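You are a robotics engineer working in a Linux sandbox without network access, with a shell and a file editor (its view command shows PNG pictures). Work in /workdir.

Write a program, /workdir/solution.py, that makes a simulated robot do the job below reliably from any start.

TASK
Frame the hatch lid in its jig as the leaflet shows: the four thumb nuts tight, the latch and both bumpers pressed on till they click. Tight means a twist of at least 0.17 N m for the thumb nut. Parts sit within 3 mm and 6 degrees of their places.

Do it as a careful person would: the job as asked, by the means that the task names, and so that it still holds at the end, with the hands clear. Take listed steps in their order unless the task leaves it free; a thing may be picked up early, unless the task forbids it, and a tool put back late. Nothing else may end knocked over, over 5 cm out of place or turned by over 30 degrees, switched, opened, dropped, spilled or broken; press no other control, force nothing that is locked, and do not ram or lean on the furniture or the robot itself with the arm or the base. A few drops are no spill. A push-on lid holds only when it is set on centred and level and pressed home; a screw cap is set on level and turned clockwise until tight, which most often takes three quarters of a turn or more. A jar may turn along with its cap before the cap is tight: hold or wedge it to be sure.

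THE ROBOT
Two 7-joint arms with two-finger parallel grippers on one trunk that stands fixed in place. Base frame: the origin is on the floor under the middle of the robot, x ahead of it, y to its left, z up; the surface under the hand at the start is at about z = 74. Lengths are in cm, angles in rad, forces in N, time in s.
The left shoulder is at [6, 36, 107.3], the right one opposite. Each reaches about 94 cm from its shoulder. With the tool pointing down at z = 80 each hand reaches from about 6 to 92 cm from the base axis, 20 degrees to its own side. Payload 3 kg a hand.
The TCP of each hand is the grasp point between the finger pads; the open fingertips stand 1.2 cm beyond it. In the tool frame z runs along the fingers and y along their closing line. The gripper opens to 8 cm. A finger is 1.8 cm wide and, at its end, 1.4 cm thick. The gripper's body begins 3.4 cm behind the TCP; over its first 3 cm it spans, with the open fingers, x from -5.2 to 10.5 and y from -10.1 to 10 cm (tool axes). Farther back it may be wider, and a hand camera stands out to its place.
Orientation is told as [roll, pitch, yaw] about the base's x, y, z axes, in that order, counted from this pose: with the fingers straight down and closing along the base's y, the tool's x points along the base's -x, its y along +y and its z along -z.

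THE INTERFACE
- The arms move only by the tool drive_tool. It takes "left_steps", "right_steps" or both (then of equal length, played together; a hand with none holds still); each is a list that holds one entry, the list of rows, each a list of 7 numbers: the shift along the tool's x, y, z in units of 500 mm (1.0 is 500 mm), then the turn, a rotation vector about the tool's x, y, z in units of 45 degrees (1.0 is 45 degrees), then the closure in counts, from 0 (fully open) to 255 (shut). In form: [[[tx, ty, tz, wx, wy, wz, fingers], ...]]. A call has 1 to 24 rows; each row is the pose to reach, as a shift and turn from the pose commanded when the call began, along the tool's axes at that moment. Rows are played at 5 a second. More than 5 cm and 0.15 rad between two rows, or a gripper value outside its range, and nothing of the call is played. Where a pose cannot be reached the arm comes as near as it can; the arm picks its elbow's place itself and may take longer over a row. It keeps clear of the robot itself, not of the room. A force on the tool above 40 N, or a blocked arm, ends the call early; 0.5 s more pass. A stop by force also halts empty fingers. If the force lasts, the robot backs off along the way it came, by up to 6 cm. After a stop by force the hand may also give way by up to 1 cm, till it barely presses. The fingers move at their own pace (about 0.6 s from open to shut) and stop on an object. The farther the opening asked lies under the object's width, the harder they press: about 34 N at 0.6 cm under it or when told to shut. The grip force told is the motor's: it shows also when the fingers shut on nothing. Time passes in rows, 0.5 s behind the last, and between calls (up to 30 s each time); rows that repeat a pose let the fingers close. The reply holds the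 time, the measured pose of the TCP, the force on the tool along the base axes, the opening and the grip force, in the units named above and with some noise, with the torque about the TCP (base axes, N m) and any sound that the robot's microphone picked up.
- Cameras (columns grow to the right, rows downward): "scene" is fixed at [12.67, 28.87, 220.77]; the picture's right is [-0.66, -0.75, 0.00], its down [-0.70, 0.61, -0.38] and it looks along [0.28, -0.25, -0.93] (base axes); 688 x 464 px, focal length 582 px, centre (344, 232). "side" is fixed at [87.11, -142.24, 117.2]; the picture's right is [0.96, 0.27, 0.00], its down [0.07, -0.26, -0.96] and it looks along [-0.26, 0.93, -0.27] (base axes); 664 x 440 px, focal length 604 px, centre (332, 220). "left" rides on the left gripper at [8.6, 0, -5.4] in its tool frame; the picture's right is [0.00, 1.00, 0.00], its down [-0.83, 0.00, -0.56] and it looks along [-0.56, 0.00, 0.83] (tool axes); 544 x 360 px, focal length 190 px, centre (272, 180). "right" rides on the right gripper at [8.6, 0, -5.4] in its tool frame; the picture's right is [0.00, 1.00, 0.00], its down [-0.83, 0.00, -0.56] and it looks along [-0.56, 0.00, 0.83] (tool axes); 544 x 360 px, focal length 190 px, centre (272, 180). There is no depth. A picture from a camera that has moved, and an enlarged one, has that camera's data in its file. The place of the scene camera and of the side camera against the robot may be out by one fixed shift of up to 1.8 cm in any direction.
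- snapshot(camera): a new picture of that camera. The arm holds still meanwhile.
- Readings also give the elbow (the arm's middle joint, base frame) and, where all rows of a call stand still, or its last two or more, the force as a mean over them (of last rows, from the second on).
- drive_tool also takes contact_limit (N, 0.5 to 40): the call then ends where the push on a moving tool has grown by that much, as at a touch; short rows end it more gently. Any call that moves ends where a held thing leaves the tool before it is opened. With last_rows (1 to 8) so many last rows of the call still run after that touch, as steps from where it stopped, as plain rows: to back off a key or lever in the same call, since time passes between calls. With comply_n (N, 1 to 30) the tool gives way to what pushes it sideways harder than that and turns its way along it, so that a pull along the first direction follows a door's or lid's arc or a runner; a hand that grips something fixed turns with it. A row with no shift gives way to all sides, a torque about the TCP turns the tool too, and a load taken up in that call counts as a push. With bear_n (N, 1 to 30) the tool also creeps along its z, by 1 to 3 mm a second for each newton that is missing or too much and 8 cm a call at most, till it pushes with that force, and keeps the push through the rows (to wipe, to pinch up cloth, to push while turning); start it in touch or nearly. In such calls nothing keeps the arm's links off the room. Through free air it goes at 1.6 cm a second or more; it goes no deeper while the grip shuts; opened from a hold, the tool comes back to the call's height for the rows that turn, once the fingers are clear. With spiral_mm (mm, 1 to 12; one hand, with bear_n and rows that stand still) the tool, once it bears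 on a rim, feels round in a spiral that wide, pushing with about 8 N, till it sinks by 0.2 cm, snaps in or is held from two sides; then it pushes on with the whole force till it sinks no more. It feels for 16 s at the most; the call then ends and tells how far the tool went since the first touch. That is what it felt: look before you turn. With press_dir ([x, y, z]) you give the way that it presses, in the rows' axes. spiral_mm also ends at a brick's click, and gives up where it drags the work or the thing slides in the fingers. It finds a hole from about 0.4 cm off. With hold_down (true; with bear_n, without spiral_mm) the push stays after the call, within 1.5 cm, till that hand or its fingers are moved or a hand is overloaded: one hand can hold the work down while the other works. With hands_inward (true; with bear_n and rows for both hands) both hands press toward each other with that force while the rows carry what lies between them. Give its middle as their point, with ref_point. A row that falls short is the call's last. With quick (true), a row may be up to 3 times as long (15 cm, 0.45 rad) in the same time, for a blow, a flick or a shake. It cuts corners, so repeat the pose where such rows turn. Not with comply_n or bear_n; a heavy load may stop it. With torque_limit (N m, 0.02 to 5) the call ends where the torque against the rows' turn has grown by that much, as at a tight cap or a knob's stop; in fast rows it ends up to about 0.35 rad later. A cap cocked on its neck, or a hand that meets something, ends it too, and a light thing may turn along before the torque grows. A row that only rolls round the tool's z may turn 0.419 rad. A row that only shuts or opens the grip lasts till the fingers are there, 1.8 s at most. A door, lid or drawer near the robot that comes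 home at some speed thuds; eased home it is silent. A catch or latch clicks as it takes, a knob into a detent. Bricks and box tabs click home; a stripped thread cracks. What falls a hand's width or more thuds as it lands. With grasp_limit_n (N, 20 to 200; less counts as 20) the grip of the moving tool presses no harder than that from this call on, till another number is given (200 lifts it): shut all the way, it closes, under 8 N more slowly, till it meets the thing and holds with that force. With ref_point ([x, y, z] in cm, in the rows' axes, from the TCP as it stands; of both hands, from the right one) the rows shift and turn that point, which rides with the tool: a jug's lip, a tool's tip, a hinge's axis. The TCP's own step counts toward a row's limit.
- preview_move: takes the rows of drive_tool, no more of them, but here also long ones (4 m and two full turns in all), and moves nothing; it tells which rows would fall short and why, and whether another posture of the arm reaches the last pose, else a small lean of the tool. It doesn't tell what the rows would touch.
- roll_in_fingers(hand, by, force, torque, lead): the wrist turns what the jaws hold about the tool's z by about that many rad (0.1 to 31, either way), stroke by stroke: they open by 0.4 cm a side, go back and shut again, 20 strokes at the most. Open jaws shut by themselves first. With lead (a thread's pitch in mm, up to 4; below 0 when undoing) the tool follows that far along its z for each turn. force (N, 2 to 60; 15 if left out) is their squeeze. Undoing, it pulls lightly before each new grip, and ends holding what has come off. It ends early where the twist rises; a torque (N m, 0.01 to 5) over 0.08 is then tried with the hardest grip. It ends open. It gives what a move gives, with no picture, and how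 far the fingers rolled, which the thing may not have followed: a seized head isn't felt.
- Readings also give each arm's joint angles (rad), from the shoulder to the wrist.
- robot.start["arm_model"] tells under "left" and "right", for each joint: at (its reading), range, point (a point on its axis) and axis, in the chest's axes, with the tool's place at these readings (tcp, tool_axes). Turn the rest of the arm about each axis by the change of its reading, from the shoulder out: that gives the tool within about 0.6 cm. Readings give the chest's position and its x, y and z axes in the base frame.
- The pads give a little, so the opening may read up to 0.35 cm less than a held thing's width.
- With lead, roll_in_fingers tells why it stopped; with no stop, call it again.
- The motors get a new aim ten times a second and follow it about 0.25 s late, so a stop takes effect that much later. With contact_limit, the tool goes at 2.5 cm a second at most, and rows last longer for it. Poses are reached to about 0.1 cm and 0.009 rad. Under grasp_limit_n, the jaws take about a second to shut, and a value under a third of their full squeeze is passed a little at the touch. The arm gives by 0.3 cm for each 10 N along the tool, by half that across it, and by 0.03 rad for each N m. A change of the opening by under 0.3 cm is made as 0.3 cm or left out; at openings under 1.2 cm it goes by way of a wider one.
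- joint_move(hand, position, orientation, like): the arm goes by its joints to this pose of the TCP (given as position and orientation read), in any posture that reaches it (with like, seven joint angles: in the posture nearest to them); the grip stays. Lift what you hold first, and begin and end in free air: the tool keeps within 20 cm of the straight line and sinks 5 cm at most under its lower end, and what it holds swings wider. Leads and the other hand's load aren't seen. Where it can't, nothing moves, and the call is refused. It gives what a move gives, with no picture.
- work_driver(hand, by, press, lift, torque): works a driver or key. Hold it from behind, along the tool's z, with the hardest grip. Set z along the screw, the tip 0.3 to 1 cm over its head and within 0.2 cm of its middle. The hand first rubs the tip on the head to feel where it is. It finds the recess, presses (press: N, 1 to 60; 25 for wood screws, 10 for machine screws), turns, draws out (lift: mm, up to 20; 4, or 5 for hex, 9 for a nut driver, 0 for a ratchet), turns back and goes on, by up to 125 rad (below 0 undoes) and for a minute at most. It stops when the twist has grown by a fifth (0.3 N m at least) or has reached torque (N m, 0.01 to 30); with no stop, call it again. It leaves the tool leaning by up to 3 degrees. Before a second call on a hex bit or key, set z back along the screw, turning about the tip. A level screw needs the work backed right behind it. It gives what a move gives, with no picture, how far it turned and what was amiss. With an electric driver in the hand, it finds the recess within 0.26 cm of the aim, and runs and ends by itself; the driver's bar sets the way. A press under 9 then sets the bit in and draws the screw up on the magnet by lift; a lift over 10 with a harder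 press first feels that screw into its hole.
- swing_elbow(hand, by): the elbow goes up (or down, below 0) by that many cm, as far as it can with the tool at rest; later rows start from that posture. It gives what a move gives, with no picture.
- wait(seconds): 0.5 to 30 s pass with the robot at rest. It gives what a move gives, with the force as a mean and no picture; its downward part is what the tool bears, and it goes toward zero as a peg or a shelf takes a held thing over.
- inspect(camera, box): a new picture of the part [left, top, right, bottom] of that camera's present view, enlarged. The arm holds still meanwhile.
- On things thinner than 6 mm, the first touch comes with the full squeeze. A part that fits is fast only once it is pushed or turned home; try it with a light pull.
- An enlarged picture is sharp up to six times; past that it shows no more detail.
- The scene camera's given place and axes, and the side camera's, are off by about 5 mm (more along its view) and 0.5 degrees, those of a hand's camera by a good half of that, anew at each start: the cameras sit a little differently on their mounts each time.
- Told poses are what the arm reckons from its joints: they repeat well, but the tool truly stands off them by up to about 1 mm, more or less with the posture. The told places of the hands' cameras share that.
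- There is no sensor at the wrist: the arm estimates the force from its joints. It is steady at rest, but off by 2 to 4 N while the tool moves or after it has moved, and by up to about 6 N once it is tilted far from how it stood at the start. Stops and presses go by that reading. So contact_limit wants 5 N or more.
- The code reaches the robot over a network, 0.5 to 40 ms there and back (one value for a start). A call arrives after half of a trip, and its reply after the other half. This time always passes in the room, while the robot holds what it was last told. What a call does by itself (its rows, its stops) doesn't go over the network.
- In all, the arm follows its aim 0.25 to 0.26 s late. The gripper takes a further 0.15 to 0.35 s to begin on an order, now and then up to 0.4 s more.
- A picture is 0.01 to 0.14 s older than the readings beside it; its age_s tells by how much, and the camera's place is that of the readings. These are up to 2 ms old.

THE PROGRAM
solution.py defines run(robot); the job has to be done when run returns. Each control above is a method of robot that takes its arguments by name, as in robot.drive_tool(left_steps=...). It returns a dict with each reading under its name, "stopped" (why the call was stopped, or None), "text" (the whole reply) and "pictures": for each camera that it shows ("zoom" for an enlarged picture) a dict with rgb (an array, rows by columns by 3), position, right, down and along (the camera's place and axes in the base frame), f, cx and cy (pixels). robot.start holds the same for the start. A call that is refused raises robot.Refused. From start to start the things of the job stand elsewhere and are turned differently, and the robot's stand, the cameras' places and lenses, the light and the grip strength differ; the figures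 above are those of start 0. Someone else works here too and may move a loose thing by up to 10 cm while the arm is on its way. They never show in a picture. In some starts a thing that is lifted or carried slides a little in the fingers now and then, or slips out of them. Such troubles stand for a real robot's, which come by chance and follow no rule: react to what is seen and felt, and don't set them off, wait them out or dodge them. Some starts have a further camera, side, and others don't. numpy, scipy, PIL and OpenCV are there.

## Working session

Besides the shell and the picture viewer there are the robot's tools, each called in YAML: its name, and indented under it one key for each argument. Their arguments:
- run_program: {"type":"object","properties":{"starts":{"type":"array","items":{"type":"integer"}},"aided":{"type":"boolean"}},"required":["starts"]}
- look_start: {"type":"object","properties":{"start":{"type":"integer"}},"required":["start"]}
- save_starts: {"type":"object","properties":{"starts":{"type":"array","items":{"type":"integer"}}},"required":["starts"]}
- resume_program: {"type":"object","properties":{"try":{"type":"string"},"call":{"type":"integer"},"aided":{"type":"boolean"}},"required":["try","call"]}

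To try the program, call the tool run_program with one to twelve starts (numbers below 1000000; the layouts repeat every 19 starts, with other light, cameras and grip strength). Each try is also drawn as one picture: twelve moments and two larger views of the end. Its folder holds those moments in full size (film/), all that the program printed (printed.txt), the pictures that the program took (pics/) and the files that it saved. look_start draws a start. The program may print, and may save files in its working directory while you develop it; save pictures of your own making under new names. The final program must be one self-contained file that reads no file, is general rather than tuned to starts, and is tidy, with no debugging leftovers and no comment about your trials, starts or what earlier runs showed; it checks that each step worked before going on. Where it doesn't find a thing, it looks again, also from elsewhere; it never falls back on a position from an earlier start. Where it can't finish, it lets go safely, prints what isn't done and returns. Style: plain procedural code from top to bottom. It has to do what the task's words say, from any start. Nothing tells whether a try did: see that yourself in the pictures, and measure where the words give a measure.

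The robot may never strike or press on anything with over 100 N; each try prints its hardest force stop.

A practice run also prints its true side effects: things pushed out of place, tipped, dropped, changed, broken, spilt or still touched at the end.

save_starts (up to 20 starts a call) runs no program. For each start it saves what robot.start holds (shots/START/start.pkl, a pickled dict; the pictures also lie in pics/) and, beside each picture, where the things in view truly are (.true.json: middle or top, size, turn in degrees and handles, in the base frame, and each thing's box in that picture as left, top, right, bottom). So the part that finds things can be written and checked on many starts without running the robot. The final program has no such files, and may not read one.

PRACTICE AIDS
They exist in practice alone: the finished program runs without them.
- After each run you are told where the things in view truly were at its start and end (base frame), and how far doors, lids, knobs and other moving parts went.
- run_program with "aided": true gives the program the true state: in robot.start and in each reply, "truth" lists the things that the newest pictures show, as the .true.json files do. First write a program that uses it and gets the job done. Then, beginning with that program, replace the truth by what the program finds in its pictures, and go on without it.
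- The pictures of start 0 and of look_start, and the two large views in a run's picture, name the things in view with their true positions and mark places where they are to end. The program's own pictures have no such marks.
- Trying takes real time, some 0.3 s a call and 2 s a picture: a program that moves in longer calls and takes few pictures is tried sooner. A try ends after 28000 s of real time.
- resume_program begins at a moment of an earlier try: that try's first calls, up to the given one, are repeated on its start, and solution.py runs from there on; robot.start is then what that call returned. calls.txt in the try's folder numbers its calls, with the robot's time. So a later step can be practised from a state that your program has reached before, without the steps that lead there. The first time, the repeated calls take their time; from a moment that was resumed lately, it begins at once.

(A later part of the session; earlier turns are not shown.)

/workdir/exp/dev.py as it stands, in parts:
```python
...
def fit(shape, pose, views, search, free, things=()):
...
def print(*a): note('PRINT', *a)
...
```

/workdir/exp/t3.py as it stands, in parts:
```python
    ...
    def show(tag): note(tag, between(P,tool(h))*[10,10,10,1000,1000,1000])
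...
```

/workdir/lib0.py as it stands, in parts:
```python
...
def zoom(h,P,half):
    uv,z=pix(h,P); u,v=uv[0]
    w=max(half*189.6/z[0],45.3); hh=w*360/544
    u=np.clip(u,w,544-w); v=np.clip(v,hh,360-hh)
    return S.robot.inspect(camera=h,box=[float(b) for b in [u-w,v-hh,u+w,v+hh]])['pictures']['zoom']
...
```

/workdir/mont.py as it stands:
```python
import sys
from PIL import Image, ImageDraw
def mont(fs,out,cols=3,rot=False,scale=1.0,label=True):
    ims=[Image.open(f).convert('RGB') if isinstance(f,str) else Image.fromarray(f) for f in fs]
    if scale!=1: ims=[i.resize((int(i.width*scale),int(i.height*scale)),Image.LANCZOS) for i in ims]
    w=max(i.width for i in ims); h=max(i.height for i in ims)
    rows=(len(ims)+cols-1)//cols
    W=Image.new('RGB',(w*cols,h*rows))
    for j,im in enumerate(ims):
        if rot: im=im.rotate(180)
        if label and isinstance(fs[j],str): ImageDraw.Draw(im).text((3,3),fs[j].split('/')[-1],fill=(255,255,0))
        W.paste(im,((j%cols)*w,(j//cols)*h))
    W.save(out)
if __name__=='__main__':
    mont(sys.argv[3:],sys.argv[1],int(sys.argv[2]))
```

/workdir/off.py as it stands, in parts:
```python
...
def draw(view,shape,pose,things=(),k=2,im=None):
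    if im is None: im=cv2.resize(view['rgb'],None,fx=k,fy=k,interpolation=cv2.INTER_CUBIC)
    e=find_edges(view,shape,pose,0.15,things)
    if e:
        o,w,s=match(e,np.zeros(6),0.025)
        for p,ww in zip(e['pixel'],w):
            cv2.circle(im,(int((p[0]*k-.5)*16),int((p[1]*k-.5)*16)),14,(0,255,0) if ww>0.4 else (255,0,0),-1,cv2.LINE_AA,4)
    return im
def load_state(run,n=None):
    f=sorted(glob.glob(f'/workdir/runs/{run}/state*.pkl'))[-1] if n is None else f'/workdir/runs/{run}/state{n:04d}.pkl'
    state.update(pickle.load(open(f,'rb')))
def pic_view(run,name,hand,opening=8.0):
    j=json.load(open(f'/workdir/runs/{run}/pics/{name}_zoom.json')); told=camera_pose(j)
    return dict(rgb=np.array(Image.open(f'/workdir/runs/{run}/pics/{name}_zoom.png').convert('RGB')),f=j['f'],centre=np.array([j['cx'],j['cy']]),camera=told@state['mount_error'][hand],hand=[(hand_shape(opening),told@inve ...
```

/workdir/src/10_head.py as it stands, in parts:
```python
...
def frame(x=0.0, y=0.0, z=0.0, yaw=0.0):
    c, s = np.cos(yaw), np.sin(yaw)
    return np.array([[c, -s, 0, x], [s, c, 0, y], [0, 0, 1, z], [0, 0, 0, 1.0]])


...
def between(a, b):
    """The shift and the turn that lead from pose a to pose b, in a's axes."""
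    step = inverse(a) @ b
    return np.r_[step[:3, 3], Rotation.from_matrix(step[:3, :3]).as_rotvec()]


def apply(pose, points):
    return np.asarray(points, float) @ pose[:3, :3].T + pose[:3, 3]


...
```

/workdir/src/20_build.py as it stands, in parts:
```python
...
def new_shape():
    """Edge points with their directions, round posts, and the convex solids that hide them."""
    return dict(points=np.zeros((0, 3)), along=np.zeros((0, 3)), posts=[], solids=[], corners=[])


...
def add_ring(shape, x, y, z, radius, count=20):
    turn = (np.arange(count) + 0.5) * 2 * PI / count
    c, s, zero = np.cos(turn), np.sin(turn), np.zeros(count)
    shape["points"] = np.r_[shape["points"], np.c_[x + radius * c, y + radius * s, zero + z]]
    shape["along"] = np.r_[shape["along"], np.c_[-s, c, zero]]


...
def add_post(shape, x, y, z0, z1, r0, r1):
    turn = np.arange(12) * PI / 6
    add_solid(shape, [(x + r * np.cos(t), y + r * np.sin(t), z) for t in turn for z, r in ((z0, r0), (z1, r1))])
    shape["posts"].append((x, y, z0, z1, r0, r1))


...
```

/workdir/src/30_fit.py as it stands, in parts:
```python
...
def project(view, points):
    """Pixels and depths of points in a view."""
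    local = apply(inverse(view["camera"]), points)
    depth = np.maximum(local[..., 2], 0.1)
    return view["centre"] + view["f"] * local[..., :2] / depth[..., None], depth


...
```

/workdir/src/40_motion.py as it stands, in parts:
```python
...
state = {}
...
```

```bash
cd /workdir; grep STROKE runs/016_start22/log.txt | cut -c1-220; sed -n '/PLAN latch/,$p' runs/016_start22/log.txt | grep -v "checkpoint\|settle" | cut -c1-230 | head -60
```

```text
[408 252s] STROKE 1.83 [0.12, 0.11, 0.04, 0.14] z 0.573 F [2.1, 1.8, 4.0] grip 39.4 2.35 [(77.8, 56.0)]
[416 276s] STROKE 6.63 [0.22, 0.12, 0.04, 0.05, 0.14, 0.02] z 0.363 F [-0.3, -0.5, 2.9] grip 39.0 2.32 [(77.8, 139.0)]
[424 305s] STROKE 11.43 [0.02, 0.0, 0.03, 0.02, 0.08, 0.06] z 0.283 F [2.3, 1.3, 0.2] grip 39.3 2.3 [(77.7, -136.0)]
[432 339s] STROKE 16.23 [0.04, 0.05, 0.19, 0.17, -0.01, -0.01] z 0.233 F [1.5, 1.1, 1.5] grip 38.7 2.3 [(77.7, -47.0)]
[440 371s] STROKE 21.03 [0.12, 0.12, 0.2, 0.17, 0.15, 0.13] z 0.113 F [1.4, -0.1, -0.9] grip 39.0 2.3 [(77.5, 42.0)]
[448 398s] STROKE 25.83 [0.05, 0.06, 0.08, 0.0, 0.0, 0.03] z 0.073 F [-2.8, -0.8, 2.8] grip 39.3 2.32 [(77.5, 129.0)]
[456 427s] STROKE 30.63 [0.15, 0.02, 0.06, 0.14, 0.02, 0.14] z -0.017 F [-1.3, -0.2, 1.6] grip 38.9 2.35 [(77.4, -146.0)]
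[464 455s] STROKE 35.43 [0.16, 0.05, 0.12, 0.17, 0.07, 0.02] z -0.077 F [-0.2, 0.4, 1.9] grip 39.3 2.37 [(77.3, -61.0)]
[472 481s] STROKE 40.23 [0.03, -0.01, 0.07, 0.05, 0.23, 0.11] z -0.087 F [-0.3, -1.0, 3.8] grip 38.6 2.32 [(77.3, 135.0)]
[480 504s] STROKE 45.03 [0.0, 0.1, -0.05, -0.07, 0.38, 0.21] z -0.097 F [-0.3, 1.0, 1.9] grip 39.0 2.32 [(77.3, 134.0)]
[488 527s] STROKE 49.83 [0.05, 0.11, 0.02, 0.0, 0.26, 0.04] z -0.107 F [3.5, -0.3, 2.9] grip 38.9 2.32 [(77.3, 134.0)]
[496 553s] STROKE 54.63 [0.05, 0.09, 0.14, 0.17, 0.23, -0.02] z -0.107 F [2.4, 1.6, 2.2] grip 39.4 2.32 [(77.3, 133.0)]
[504 582s] STROKE 59.43 [0.02, 0.01, 0.07, 0.14, 0.29, -0.01] z -0.127 F [0.3, 0.3, 2.8] grip 38.7 2.32 [(77.3, 132.0)]
[505 586s] STROKE open 0.0
[509 588s] PLAN latch right [65.5, -23.8, 0.7] grip [0.0, 0.0, 2.65, 3.14, 0.0, 3.14] to [60.2, 10.0, -0.0] True
[511 590s] fit f0511_7_see_loose d [0.019, -0.005, 0.02, -0.0, 0.0, 0.001] q 0.75 134 1
[511 590s] fit f0511_8_see_loose d [-0.511, -0.302, -0.011, -0.0, 0.0, 0.007] q 0.35 135 1
[511 590s] fit f0511_9_see_loose d [-0.442, 0.003, 0.002, 0.0, 0.0, 0.012] q 0.54 136 1
[511 590s] fit f0511_10_see_loose d [-0.509, 0.293, -0.008, 0.0, 0.0, 0.003] q 0.35 135 1
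[516 594s] fit f0516_11_see_held d [0.142, -0.03, -0.041, -0.0, -0.025, 0.0] q 0.64 133 1
[516 594s] fit f0516_12_see_held d [-0.067, -0.06, 0.087, -0.002, -0.004, -0.002] q 0.74 133 1
[518 597s] fit f0518_13_see_held d [-0.041, 0.026, -0.001, -0.002, -0.003, -0.001] q 0.75 133 1
[518 597s] fit f0518_14_see_held d [-0.019, 0.027, -0.016, -0.001, -0.004, -0.002] q 0.75 133 1
[520 598s] fit f0520_15_see_lid d [0.033, -0.11, -0.015, -0.001, -0.003, 0.0] q 0.68 1308 2
[522 603s]  move thread_on r err [0.003, -0.022, -0.085, -0.002, -0.005, -0.001] F [-1.2, -1.1, 5.2] w 3.93 
[523 607s] CALL drive_tool {'bear_n': 6} None {} t 537.4 [60.31, 9.87, 77.57] F [-0.9, -0.9, 5.7] w 3.93
[523 607s] PRESS 6 0.235 [-0.9, -0.9, 5.7] ['t: 537.4']
[524 611s] CALL drive_tool {'bear_n': 12} None {} t 538.8 [60.33, 9.9, 77.55] F [-3.6, -3.1, 13.1] w 3.93
[524 611s] PRESS 12 0.215 [-3.6, -3.1, 13.1] ['t: 538.8']
[525 616s] CALL drive_tool {'bear_n': 18} None {} t 540.1 [60.34, 9.92, 77.53] F [-6.1, -5.3, 19.1] w 3.93
[525 616s] PRESS 18 0.195 [-6.1, -5.3, 19.1] ['t: 540.1']
[526 620s] CALL drive_tool {'bear_n': 24} None {'heard': 'snap'} t 541.4 [60.31, 9.9, 77.47] F [-8.7, -7.2, 22.3] w 3.93
[526 620s] PRESS 24 0.135 [-8.7, -7.2, 22.3] ['t: 541.4', 'heard: snap']
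[527 625s] CALL drive_tool {'bear_n': 30} None {} t 542.7 [60.31, 9.91, 77.46] F [-9.8, -9.1, 28.8] w 3.93
[527 625s] PRESS 30 0.125 [-9.8, -9.1, 28.8] ['t: 542.7']
[528 627s]  move press_home r err [0.002, 0.008, -0.025, 0.0, -0.001, -0.001] F [-10.4, -9.6, 29.4] w 3.93 
[532 632s] fit f0532_16_see_lid d [0.074, -0.094, -0.014, -0.001, -0.001, -0.001] q 0.64 1576 2
[533 633s] fit f0533_17_see_seated d [-0.015, -0.026, 0.1, -0.002, 0.008, 0.004] q 0.73 368 3
[533 633s] PLAN bumper right [47.9, -17.9, -0.0] grip [0.0, 0.0, 1.55, 3.14, 0.0, 2.75] to [57.1, 5.0, 1.6] True
[535 634s] fit f0535_18_see_loose d [-0.036, 0.054, 0.042, 0.0, 0.0, 0.0] q 0.71 68 1
[540 637s] fit f0540_19_see_held d [0.166, 0.013, -0.026, 0.001, 0.03, -0.0] q 0.67 41 1
[540 637s] fit f0540_20_see_held d [0.133, 0.008, -0.001, 0.001, 0.04, -0.0] q 0.66 41 1
[542 641s] fit f0542_21_see_held d [-0.067, -0.022, 0.087, 0.0, -0.01, 0.0] q 0.65 41 1
[542 641s] fit f0542_22_see_held d [-0.017, -0.013, 0.052, 0.0, -0.006, -0.0] q 0.63 41 1
[546 642s] fit f0546_23_see_lid d [0.058, -0.082, -0.034, -0.003, -0.001, 0.002] q 0.68 1133 4
[549 648s]  move thread_on r err [-0.01, -0.036, -0.034, 0.001, -0.001, -0.001] F [1.3, -0.9, 5.0] w 1.56 
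[550 652s] CALL drive_tool {'bear_n': 6} None {} t 563.0 [57.19, 4.88, 77.75] F [1.3, -1.4, 6.2] w 1.56
[550 652s] PRESS 6 0.184 [1.3, -1.4, 6.2] ['t: 563.0']
[551 657s] CALL drive_tool {'bear_n': 12} None {} t 564.3 [57.17, 4.88, 77.73] F [1.9, -1.0, 11.5] w 1.56
[551 657s] PRESS 12 0.164 [1.9, -1.0, 11.5] ['t: 564.3']
[552 662s] CALL drive_tool {'bear_n': 18} None {} t 565.6 [57.23, 4.91, 77.71] F [-1.0, -3.0, 19.0] w 1.59
[552 662s] PRESS 18 0.144 [-1.0, -3.0, 19.0] ['t: 565.6']
[553 666s] CALL drive_tool {'bear_n': 24} None {'heard': 'snap'} t 567.0 [57.19, 4.93, 77.62] F [-2.9, -4.7, 23.0] w 1.59
[553 666s] PRESS 24 0.054 [-2.9, -4.7, 23.0] ['t: 567.0', 'heard: snap']
[554 672s] CALL drive_tool {'bear_n': 30} None {} t 568.3 [57.19, 4.94, 77.61] F [-4.6, -6.3, 29.4] w 1.59
[554 672s] PRESS 30 0.044 [-4.6, -6.3, 29.4] ['t: 568.3']
[555 675s]  move press_home r err [-0.072, -0.032, 0.057, -0.001, -0.005, 0.0] F [-3.9, -4.2, 28.5] w 1.59 
[561 685s] fit f0561_24_see_lid d [-0.05, -0.072, -0.011, 0.002, -0.0, -0.003] q 0.65 1458 4
[562 685s] fit f0562_25_see_seated d [-0.155, 0.064, 0.277, 0.011, 0.001, -0.0] q 0.79 146 5
[562 685s] PRINT the bumper is not seated
[568 689s] PLAN bumper right [48.4, -10.1, -0.0] grip [0.0, 0.0, 1.55, 3.14, 0.0, 2.75] to [57.1, 5.0, 1.6] True
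[570 691s] fit f0570_26_see_loose d [-0.029, -0.022, 0.043, 0.0, 0.0, 0.0] q 0.7 68 1
[575 694s] fit f0575_27_see_held d [-0.032, 0.001, 0.136, 0.001, 0.009, -0.0] q 0.67 40 1
[575 694s] fit f0575_28_see_held d [0.031, 0.013, 0.101, -0.0, 0.036, 0.0] q 0.67 40 1
[577 699s] fit f0577_29_see_held d [-0.029, 0.013, 0.025, -0.0, 0.047, -0.0] q 0.59 40 1
[577 699s] fit f0577_30_see_held d [-0.124, -0.028, 0.175, -0.001, 0.201, -0.0] q 0.65 39 1
[581 700s] fit f0581_31_see_lid d [-0.002, 0.002, 0.011, -0.001, -0.001, -0.003] q 0.66 1205 4
[585 717s] CALL drive_tool {} row 1 (right hand): the force on the tool passed its limit at 44 N (the readings are from after the stop) {} t 593.1 [57.19, 5.38, 78.94] F [-0.9, 0.1, 4.1] w 1.36
[590 734s] CALL drive_tool {'contact_limit': 9} row 5 (right hand): the force on the tool passed its limit at 42 N (the readings are from after the stop) {} t 597.3 [57.2, 5.28, 78.92] F [-2.4, -0.4, 6.5] w 1.36
[590 734s]  move thread_on r err [-0.362, -0.077, -1.229, 0.0, -0.008, 0.0] F [-2.4, -0.4, 6.5] w 1.36 STOP
[591 807s] CALL drive_tool {'bear_n': 10, 'spiral_mm': 2} None {'the right tool went since the first touch': [0.01, 0.05, -0.02]} t 614.1 [57.21, 5.32, 78.9] F [1.2, 2.2, 9.7] w 1.36
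[592 810s]  move thread_on r err [-0.033, -0.099, 0.033, -0.003, -0.002, 0.018] F [2.6, 2.8, 8.9] w 1.36 
[593 810s] fit f0593_32_see_held d [0.263, 0.006, 0.149, -0.0, 0.053, -0.0] q 0.62 39 1
[593 810s] fit f0593_33_see_held d [0.366, -0.002, 0.101, -0.001, 0.042, 0.0] q 0.6 38 1
```

```bash
cd /workdir
cat > show.py <<'EOF'
import sys,glob
from PIL import Image, ImageDraw
# usage: show.py run cols pattern...  (tiles of 544x360 picked with pattern:index)
run,cols=sys.argv[1],int(sys.argv[2]); ims=[]
for p in sys.argv[3:]:
    p,_,k=p.partition(':')
    for f in sorted(glob.glob(f'/workdir/runs/{run}/{p}')):
        im=Image.open(f).convert('RGB')
        if k:
            c=max(im.width//544,1); k=int(k); im=im.crop(((k%c)*544,(k//c)*360,(k%c)*544+544,(k//c)*360+360))
        im.thumbnail((544,360) if cols>1 else (1088,720)); ImageDraw.Draw(im).text((3,3),f.split('/')[-1],fill=(255,255,0)); ims.append(im)
w,h=max(i.width for i in ims),max(i.height for i in ims)
W=Image.new('RGB',(w*cols,h*((len(ims)+cols-1)//cols)))
for j,im in enumerate(ims): W.paste(im,((j%cols)*w,(j//cols)*h))
W.thumbnail((1300,1000)); W.save('/tmp/m.png')
EOF
python3 show.py 016_start22 3 'f0535_18*' 'f0540_19*' 'f0542_21*' 'f0562_25*:4' 'f0533_17*:2' 'f0518_13*'
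```

```text
(no output)
```

View /tmp/m.png

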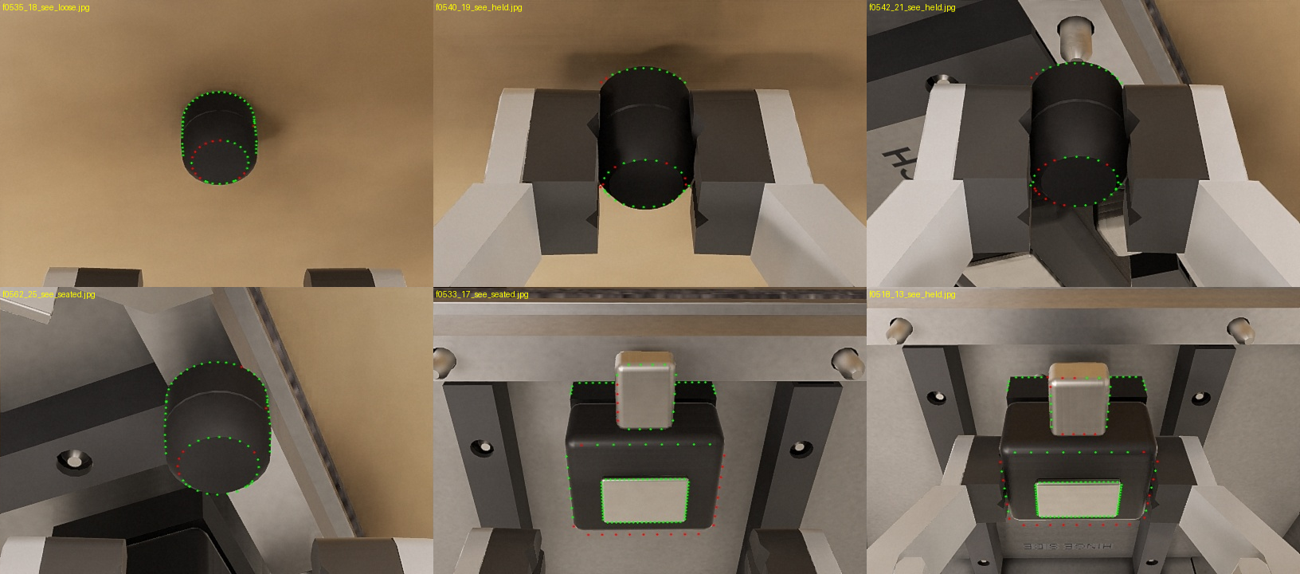

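```bash
cd /workdir && cat > t_bump.py <<'EOF'
from off import *
import re
run='016_start22'; print(sorted(glob.glob(f'runs/{run}/pics/*zoom.png'))[:3], len(glob.glob(f'runs/{run}/pics/*zoom.png')))
EOF
python3 t_bump.py; ls runs/016_start22/*.pkl | head -20 | tr '\n' ' '; grep -c . runs/016_start22/calls.txt; grep -n "inspect\|snapshot" runs/016_start22/calls.txt | sed -n '/^53[0-9]:\|^5[4-7][0-9]:/p' | tr '\n' ';'; ls runs/016_start22/pics | grep png | tail -45 | tr '\n' ' '
python3 - <<'EOF'
import re,glob,numpy as np
for f in sorted(glob.glob('/workdir/runs/01[1-5]*/log.txt')):
    kind=None
    for l in open(f):
        m=re.search(r'PLAN (\w+( tube)?)',l)
        if m: kind=m.group(1)
        m=re.search(r'fit f(\d+)_\d+_see_held d (\[.*\]) q ([\d.]+)',l)
        if m:
            d=np.array(eval(m.group(2)))
            if (abs(d[:3]).max()>0.15 or abs(d[4])>0.035) and kind!='bumper': print(f.split('/')[-2],m.group(1),kind,d.round(2).tolist(),m.group(3))
EOF
```

```text
['runs/016_start22/pics/1000_zoom.png', 'runs/016_start22/pics/1001_zoom.png', 'runs/016_start22/pics/1002_zoom.png'] 353
runs/016_start22/state0389.pkl runs/016_start22/state0509.pkl runs/016_start22/state0533.pkl runs/016_start22/state0568.pkl 1011
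531:531 546.7 s inspect;532:532 546.8 s inspect;533:533 547.1 s inspect;535:535 549.7 s inspect;540:540 554.4 s inspect;542:542 558.0 s inspect;543:543 558.0 s inspect;544:544 558.1 s inspect;545:545 558.1 s inspect;546:546 558.1 s inspect;558:558 572.8 s inspect;559:559 572.8 s inspect;560:560 572.9 s inspect;561:561 572.9 s inspect;562:562 573.4 s inspect;565:565 576.9 s inspect;566:566 576.9 s inspect;567:567 577.0 s inspect;568:568 577.0 s inspect;570:570 580.3 s inspect;575:575 585.0 s inspect;577:577 588.6 s inspect;578:578 588.7 s inspect;579:579 588.7 s inspect;942_zoom.png 943_zoom.png 944_zoom.png 945_zoom.png 947_zoom.png 948_zoom.png 949_zoom.png 950_zoom.png 951_zoom.png 952_zoom.png 955_zoom.png 956_zoom.png 957_zoom.png 958_zoom.png 960_zoom.png 961_zoom.png 962_zoom.png 963_zoom.png 964_zoom.png 965_zoom.png 967_zoom.png 968_zoom.png 969_zoom.png 970_zoom.png 971_zoom.png 972_zoom.png 975_zoom.png 976_zoom.png 977_zoom.png 978_zoom.png 981_zoom.png 982_zoom.png 983_zoom.png 984_zoom.png 986_zoom.png 987_zoom.png 988_zoom.png 989_zoom.png 990_zoom.png 991_zoom.png 994_zoom.png 995_zoom.png 996_zoom.png 997_zoom.png 999_zoom.png 012_start0 0284 rib [0.03, 0.01, -0.18, -0.0, 0.01, 0.0] 0.81
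013_start1 0093 bracket [0.05, 0.04, -0.16, -0.0, -0.0, 0.0] 0.88
013_start1 0116 bracket [0.08, -0.03, -0.16, 0.0, 0.0, -0.0] 0.92
013_start15 0240 long tube [0.16, 0.02, -0.42, 0.0, -0.09, -0.0] 0.48
013_start15 0243 long tube [-0.28, -0.01, -0.23, 0.0, -0.01, -0.0] 0.41
013_start16 0095 bracket [-0.01, 0.02, -0.1, 0.0, -0.04, -0.0] 0.85
013_start16 0262 long tube [-0.08, -0.05, -0.28, -0.0, -0.05, -0.01] 0.57
015_start20 0237 long tube [-0.16, -0.01, 0.03, 0.0, 0.03, -0.0] 0.78
015_start20 0237 long tube [-0.16, -0.01, 0.03, 0.0, 0.02, -0.0] 0.78
015_start20 0278 rib [-0.06, -0.03, -0.22, -0.0, 0.01, -0.0] 0.85
015_start20 0606 nut [-0.07, -0.01, -0.28, 0.0, 0.01, -0.0] 0.87
015_start21 0207 short tube [-0.18, 0.02, 0.11, -0.0, 0.01, -0.0] 0.84
015_start22 0532 nut [-0.24, 0.0, -0.2, -0.0, 0.06, 0.0] 0.31
015_start22 0532 nut [-0.65, 0.0, 0.12, -0.0, 0.12, 0.0] 0.4
015_start22 0562 nut [-0.14, 0.05, 0.4, -0.0, -0.01, -0.0] 0.82
015_start23 0234 long tube [0.57, -0.01, -0.14, 0.01, -0.06, 0.01] 0.57
015_start23 0237 long tube [-0.28, -0.05, 0.06, -0.0, 0.03, 0.0] 0.75
015_start23 0237 long tube [-0.28, -0.05, 0.07, -0.0, 0.03, 0.0] 0.74
015_start23 0304 rib [-0.03, 0.0, 0.27, -0.12, 0.04, 0.01] 0.15
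015_start23 0304 rib [0.04, 0.0, 0.64, -0.14, 0.19, 0.01] 0.21
015_start23 0322 rib [0.01, 0.01, 0.26, -0.14, 0.05, 0.0] 0.16
015_start23 0322 rib [0.04, 0.01, 0.64, -0.13, 0.2, 0.01] 0.24
015_start23 0346 rib [0.17, -0.01, -0.2, -0.0, 0.02, -0.0] 0.72
015_start23 0358 rib [-0.87, -0.01, -0.01, -0.0, 0.0, -0.0] 0.78
015_start23 0375 rib [0.9, 0.03, 0.06, 0.0, 0.0, -0.0] 0.71
```

```bash
cd /workdir && cat > t_bump.py <<'EOF'
from off import *
run='016_start22'; load_state(run,533); lid=state['lid']
def make(r0,z1,r1,z2,r2,seam):
    shape = new_shape()
    for a,b,c,d in ((0, 0.7, r0, r0), (0.7, z1, r0, r1), (z1, z2, r1, r2)): add_post(shape,0,0,a,b,c,d)
    add_ring(shape,0,0,0,r0,40); add_ring(shape,0,0,z2,r2,24)
    if seam: add_ring(shape,0,0,seam,r0,24)
    return shape
B=[p for p in state['parts'] if p['kind']=='bumper']; print([p['pose'][:3,3].round(2) for p in B], state['table'])
V=[(pic_view(run,'535','right',2.6),frame(47.9,-17.9,74.0)),(pic_view(run,'570','right',2.6),frame(48.4,-10.1,74.0)),(pic_view(run,'562','right',2.3),lid@frame(-8.9,-5,1.27))]
for par in [(.82,1.23,.78,1.45,.6,0),(.84,1.23,.80,1.45,.6,0),(.84,1.23,.80,1.5,.6,0),(.84,1.3,.80,1.5,.62,0),(.84,1.3,.80,1.5,.62,.7),(.84,1.3,.80,1.5,.62,.75),(.84,1.3,.80,1.5,.62,.8),(.85,1.3,.80,1.5,.62,.75)]:
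    S=make(*par); o=[]
    for v,P in V:
        P=fit(S,P,[v],(.3,.3,0,0,0,0),(1,1,0,0,0,0))[0]
        q,s,n=fit(S,P,[v],(0,0,0,0,0,0),(1,1,1,0,0,0)); o.append((between(P,q)[2].round(2),round(s,2)))
    print(par,o)
ims=[]
for v,P in V:
    P=fit(S,P,[v],(.3,.3,0,0,0,0),(1,1,0,0,0,0))[0]
    v2=dict(v,rgb=(255*(v['rgb']/255.)**.5).astype(np.uint8)); im=draw(v,S,P,k=2,im=cv2.resize(v2['rgb'],None,fx=2,fy=2,interpolation=cv2.INTER_CUBIC))
    c=(project(v,apply(P,[(0,0,.7)]))[0][0]*2).astype(int); ims.append(im[max(c[1]-200,0):c[1]+200,c[0]-200:c[0]+200])
mont(ims,'/tmp/m.png',3)
EOF
python3 t_bump.py
```

```text
[array([ 47.85, -17.94,  73.95]), array([ 48.43, -10.18,  73.95])] 73.95627368410943Traceback (most recent call last):
  File "/workdir/t_bump.py", line 10, in <module>
    V=[(pic_view(run,'535','right',2.6),frame(47.9,-17.9,74.0)),(pic_view(run,'570','right',2.6),frame(48.4,-10.1,74.0)),(pic_view(run,'562','right',2.3),lid@frame(-8.9,-5,1.27))]
        ~~~~~~~~^^^^^^^^^^^^^^^^^^^^^^^
  File "/workdir/off.py", line 24, in pic_view
    j=json.load(open(f'/workdir/runs/{run}/pics/{name}_zoom.json')); told=camera_pose(j)
                ~~~~^^^^^^^^^^^^^^^^^^^^^^^^^^^^^^^^^^^^^^^^^^^^^^
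FileNotFoundError: [Errno 2] No such file or directory: '/workdir/runs/016_start22/pics/535_zoom.json'
```

View /tmp/m.png

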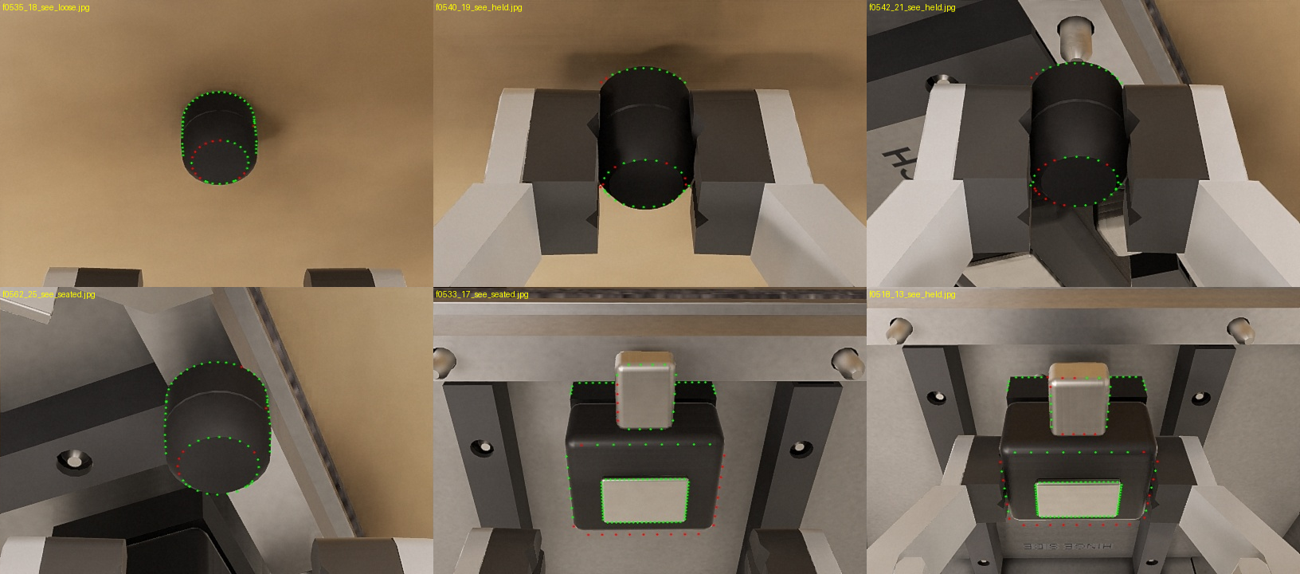

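```bash
cd /workdir && ls runs/016_start22/pics | grep png | sed 's/_zoom.png//' | sort -n | sed -n '1,6p;30,75p' | tr '\n' ' '; echo; sed -n '388,393p' runs/016_start22/calls.txt; tail -3 runs/016_start22/calls.txt; tail -2 runs/016_start22/log.txt | cut -c1-100;  grep -a "^\[" runs/016_start22/log.txt | tail -1 | cut -c1-50
```

```text
427 432 437 439 440 448_right.png 581 586 588 589 590 591 592 605 606 607 608 609 612 613 614 615 617 622 624 625 626 627 628 641 642 643 644 645 657 658 659 660 661 677 678 679 680 684 685 686 687 689 690 691 692 693 
388 368.0 s inspect
389 368.4 s inspect
390 373.8 s drive_tool
391 376.1 s drive_tool
392 380.2 s drive_tool
393 380.2 s inspect
1009 1031.3 s inspect
1010 1031.3 s inspect
1011 1031.4 s inspect
<run_path>.Trouble: the bumper step took too many tries

[1011 1469s] Traceback (most recent call last):
```

```bash
cd /workdir && python3 - <<'EOF'
s=open('off.py').read()
s=s.replace("def pic_view(run,name,hand,opening=8.0):\n","""def pic_name(run,call):
    calls=[int(l.split()[0]) for l in open(f'/workdir/runs/{run}/calls.txt') if 'inspect' in l]
    names=sorted((f.split('/')[-1][:-9] for f in glob.glob(f'/workdir/runs/{run}/pics/*_zoom.png')),key=int)
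    return dict(zip(calls[::-1],names[::-1]))[call]
def pic_view(run,name,hand,opening=8.0):
    if isinstance(name,int): name=pic_name(run,name)
""")
open('off.py','w').write(s)
s=open('t_bump.py').read()
for n in ('535','570','562'): s=s.replace(f"'{n}'",n)
open('t_bump.py','w').write(s)
EOF
rm /tmp/m.png; python3 t_bump.py
```

```text
[array([ 47.85, -17.94,  73.95]), array([ 48.43, -10.18,  73.95])] 73.95627368410943
(0.82, 1.23, 0.78, 1.45, 0.6, 0) [(np.float64(0.19), 0.82), (np.float64(0.22), 0.84), (np.float64(0.3), 0.8)]
(0.84, 1.23, 0.8, 1.45, 0.6, 0) [(np.float64(0.02), 0.82), (np.float64(0.06), 0.84), (np.float64(0.14), 0.82)]
(0.84, 1.23, 0.8, 1.5, 0.6, 0) [(np.float64(-0.05), 0.81), (np.float64(-0.03), 0.83), (np.float64(0.03), 0.78)]
(0.84, 1.3, 0.8, 1.5, 0.62, 0) [(np.float64(-0.11), 0.8), (np.float64(-0.08), 0.83), (np.float64(0.0), 0.77)]
(0.84, 1.3, 0.8, 1.5, 0.62, 0.7) [(np.float64(-0.09), 0.8), (np.float64(-0.07), 0.82), (np.float64(0.01), 0.78)]
(0.84, 1.3, 0.8, 1.5, 0.62, 0.75) [(np.float64(-0.08), 0.79), (np.float64(-0.06), 0.81), (np.float64(0.02), 0.77)]
(0.84, 1.3, 0.8, 1.5, 0.62, 0.8) [(np.float64(-0.09), 0.78), (np.float64(-0.07), 0.81), (np.float64(0.02), 0.76)]
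(0.85, 1.3, 0.8, 1.5, 0.62, 0.75) [(np.float64(-0.18), 0.8), (np.float64(-0.14), 0.83), (np.float64(-0.05), 0.8)]
```

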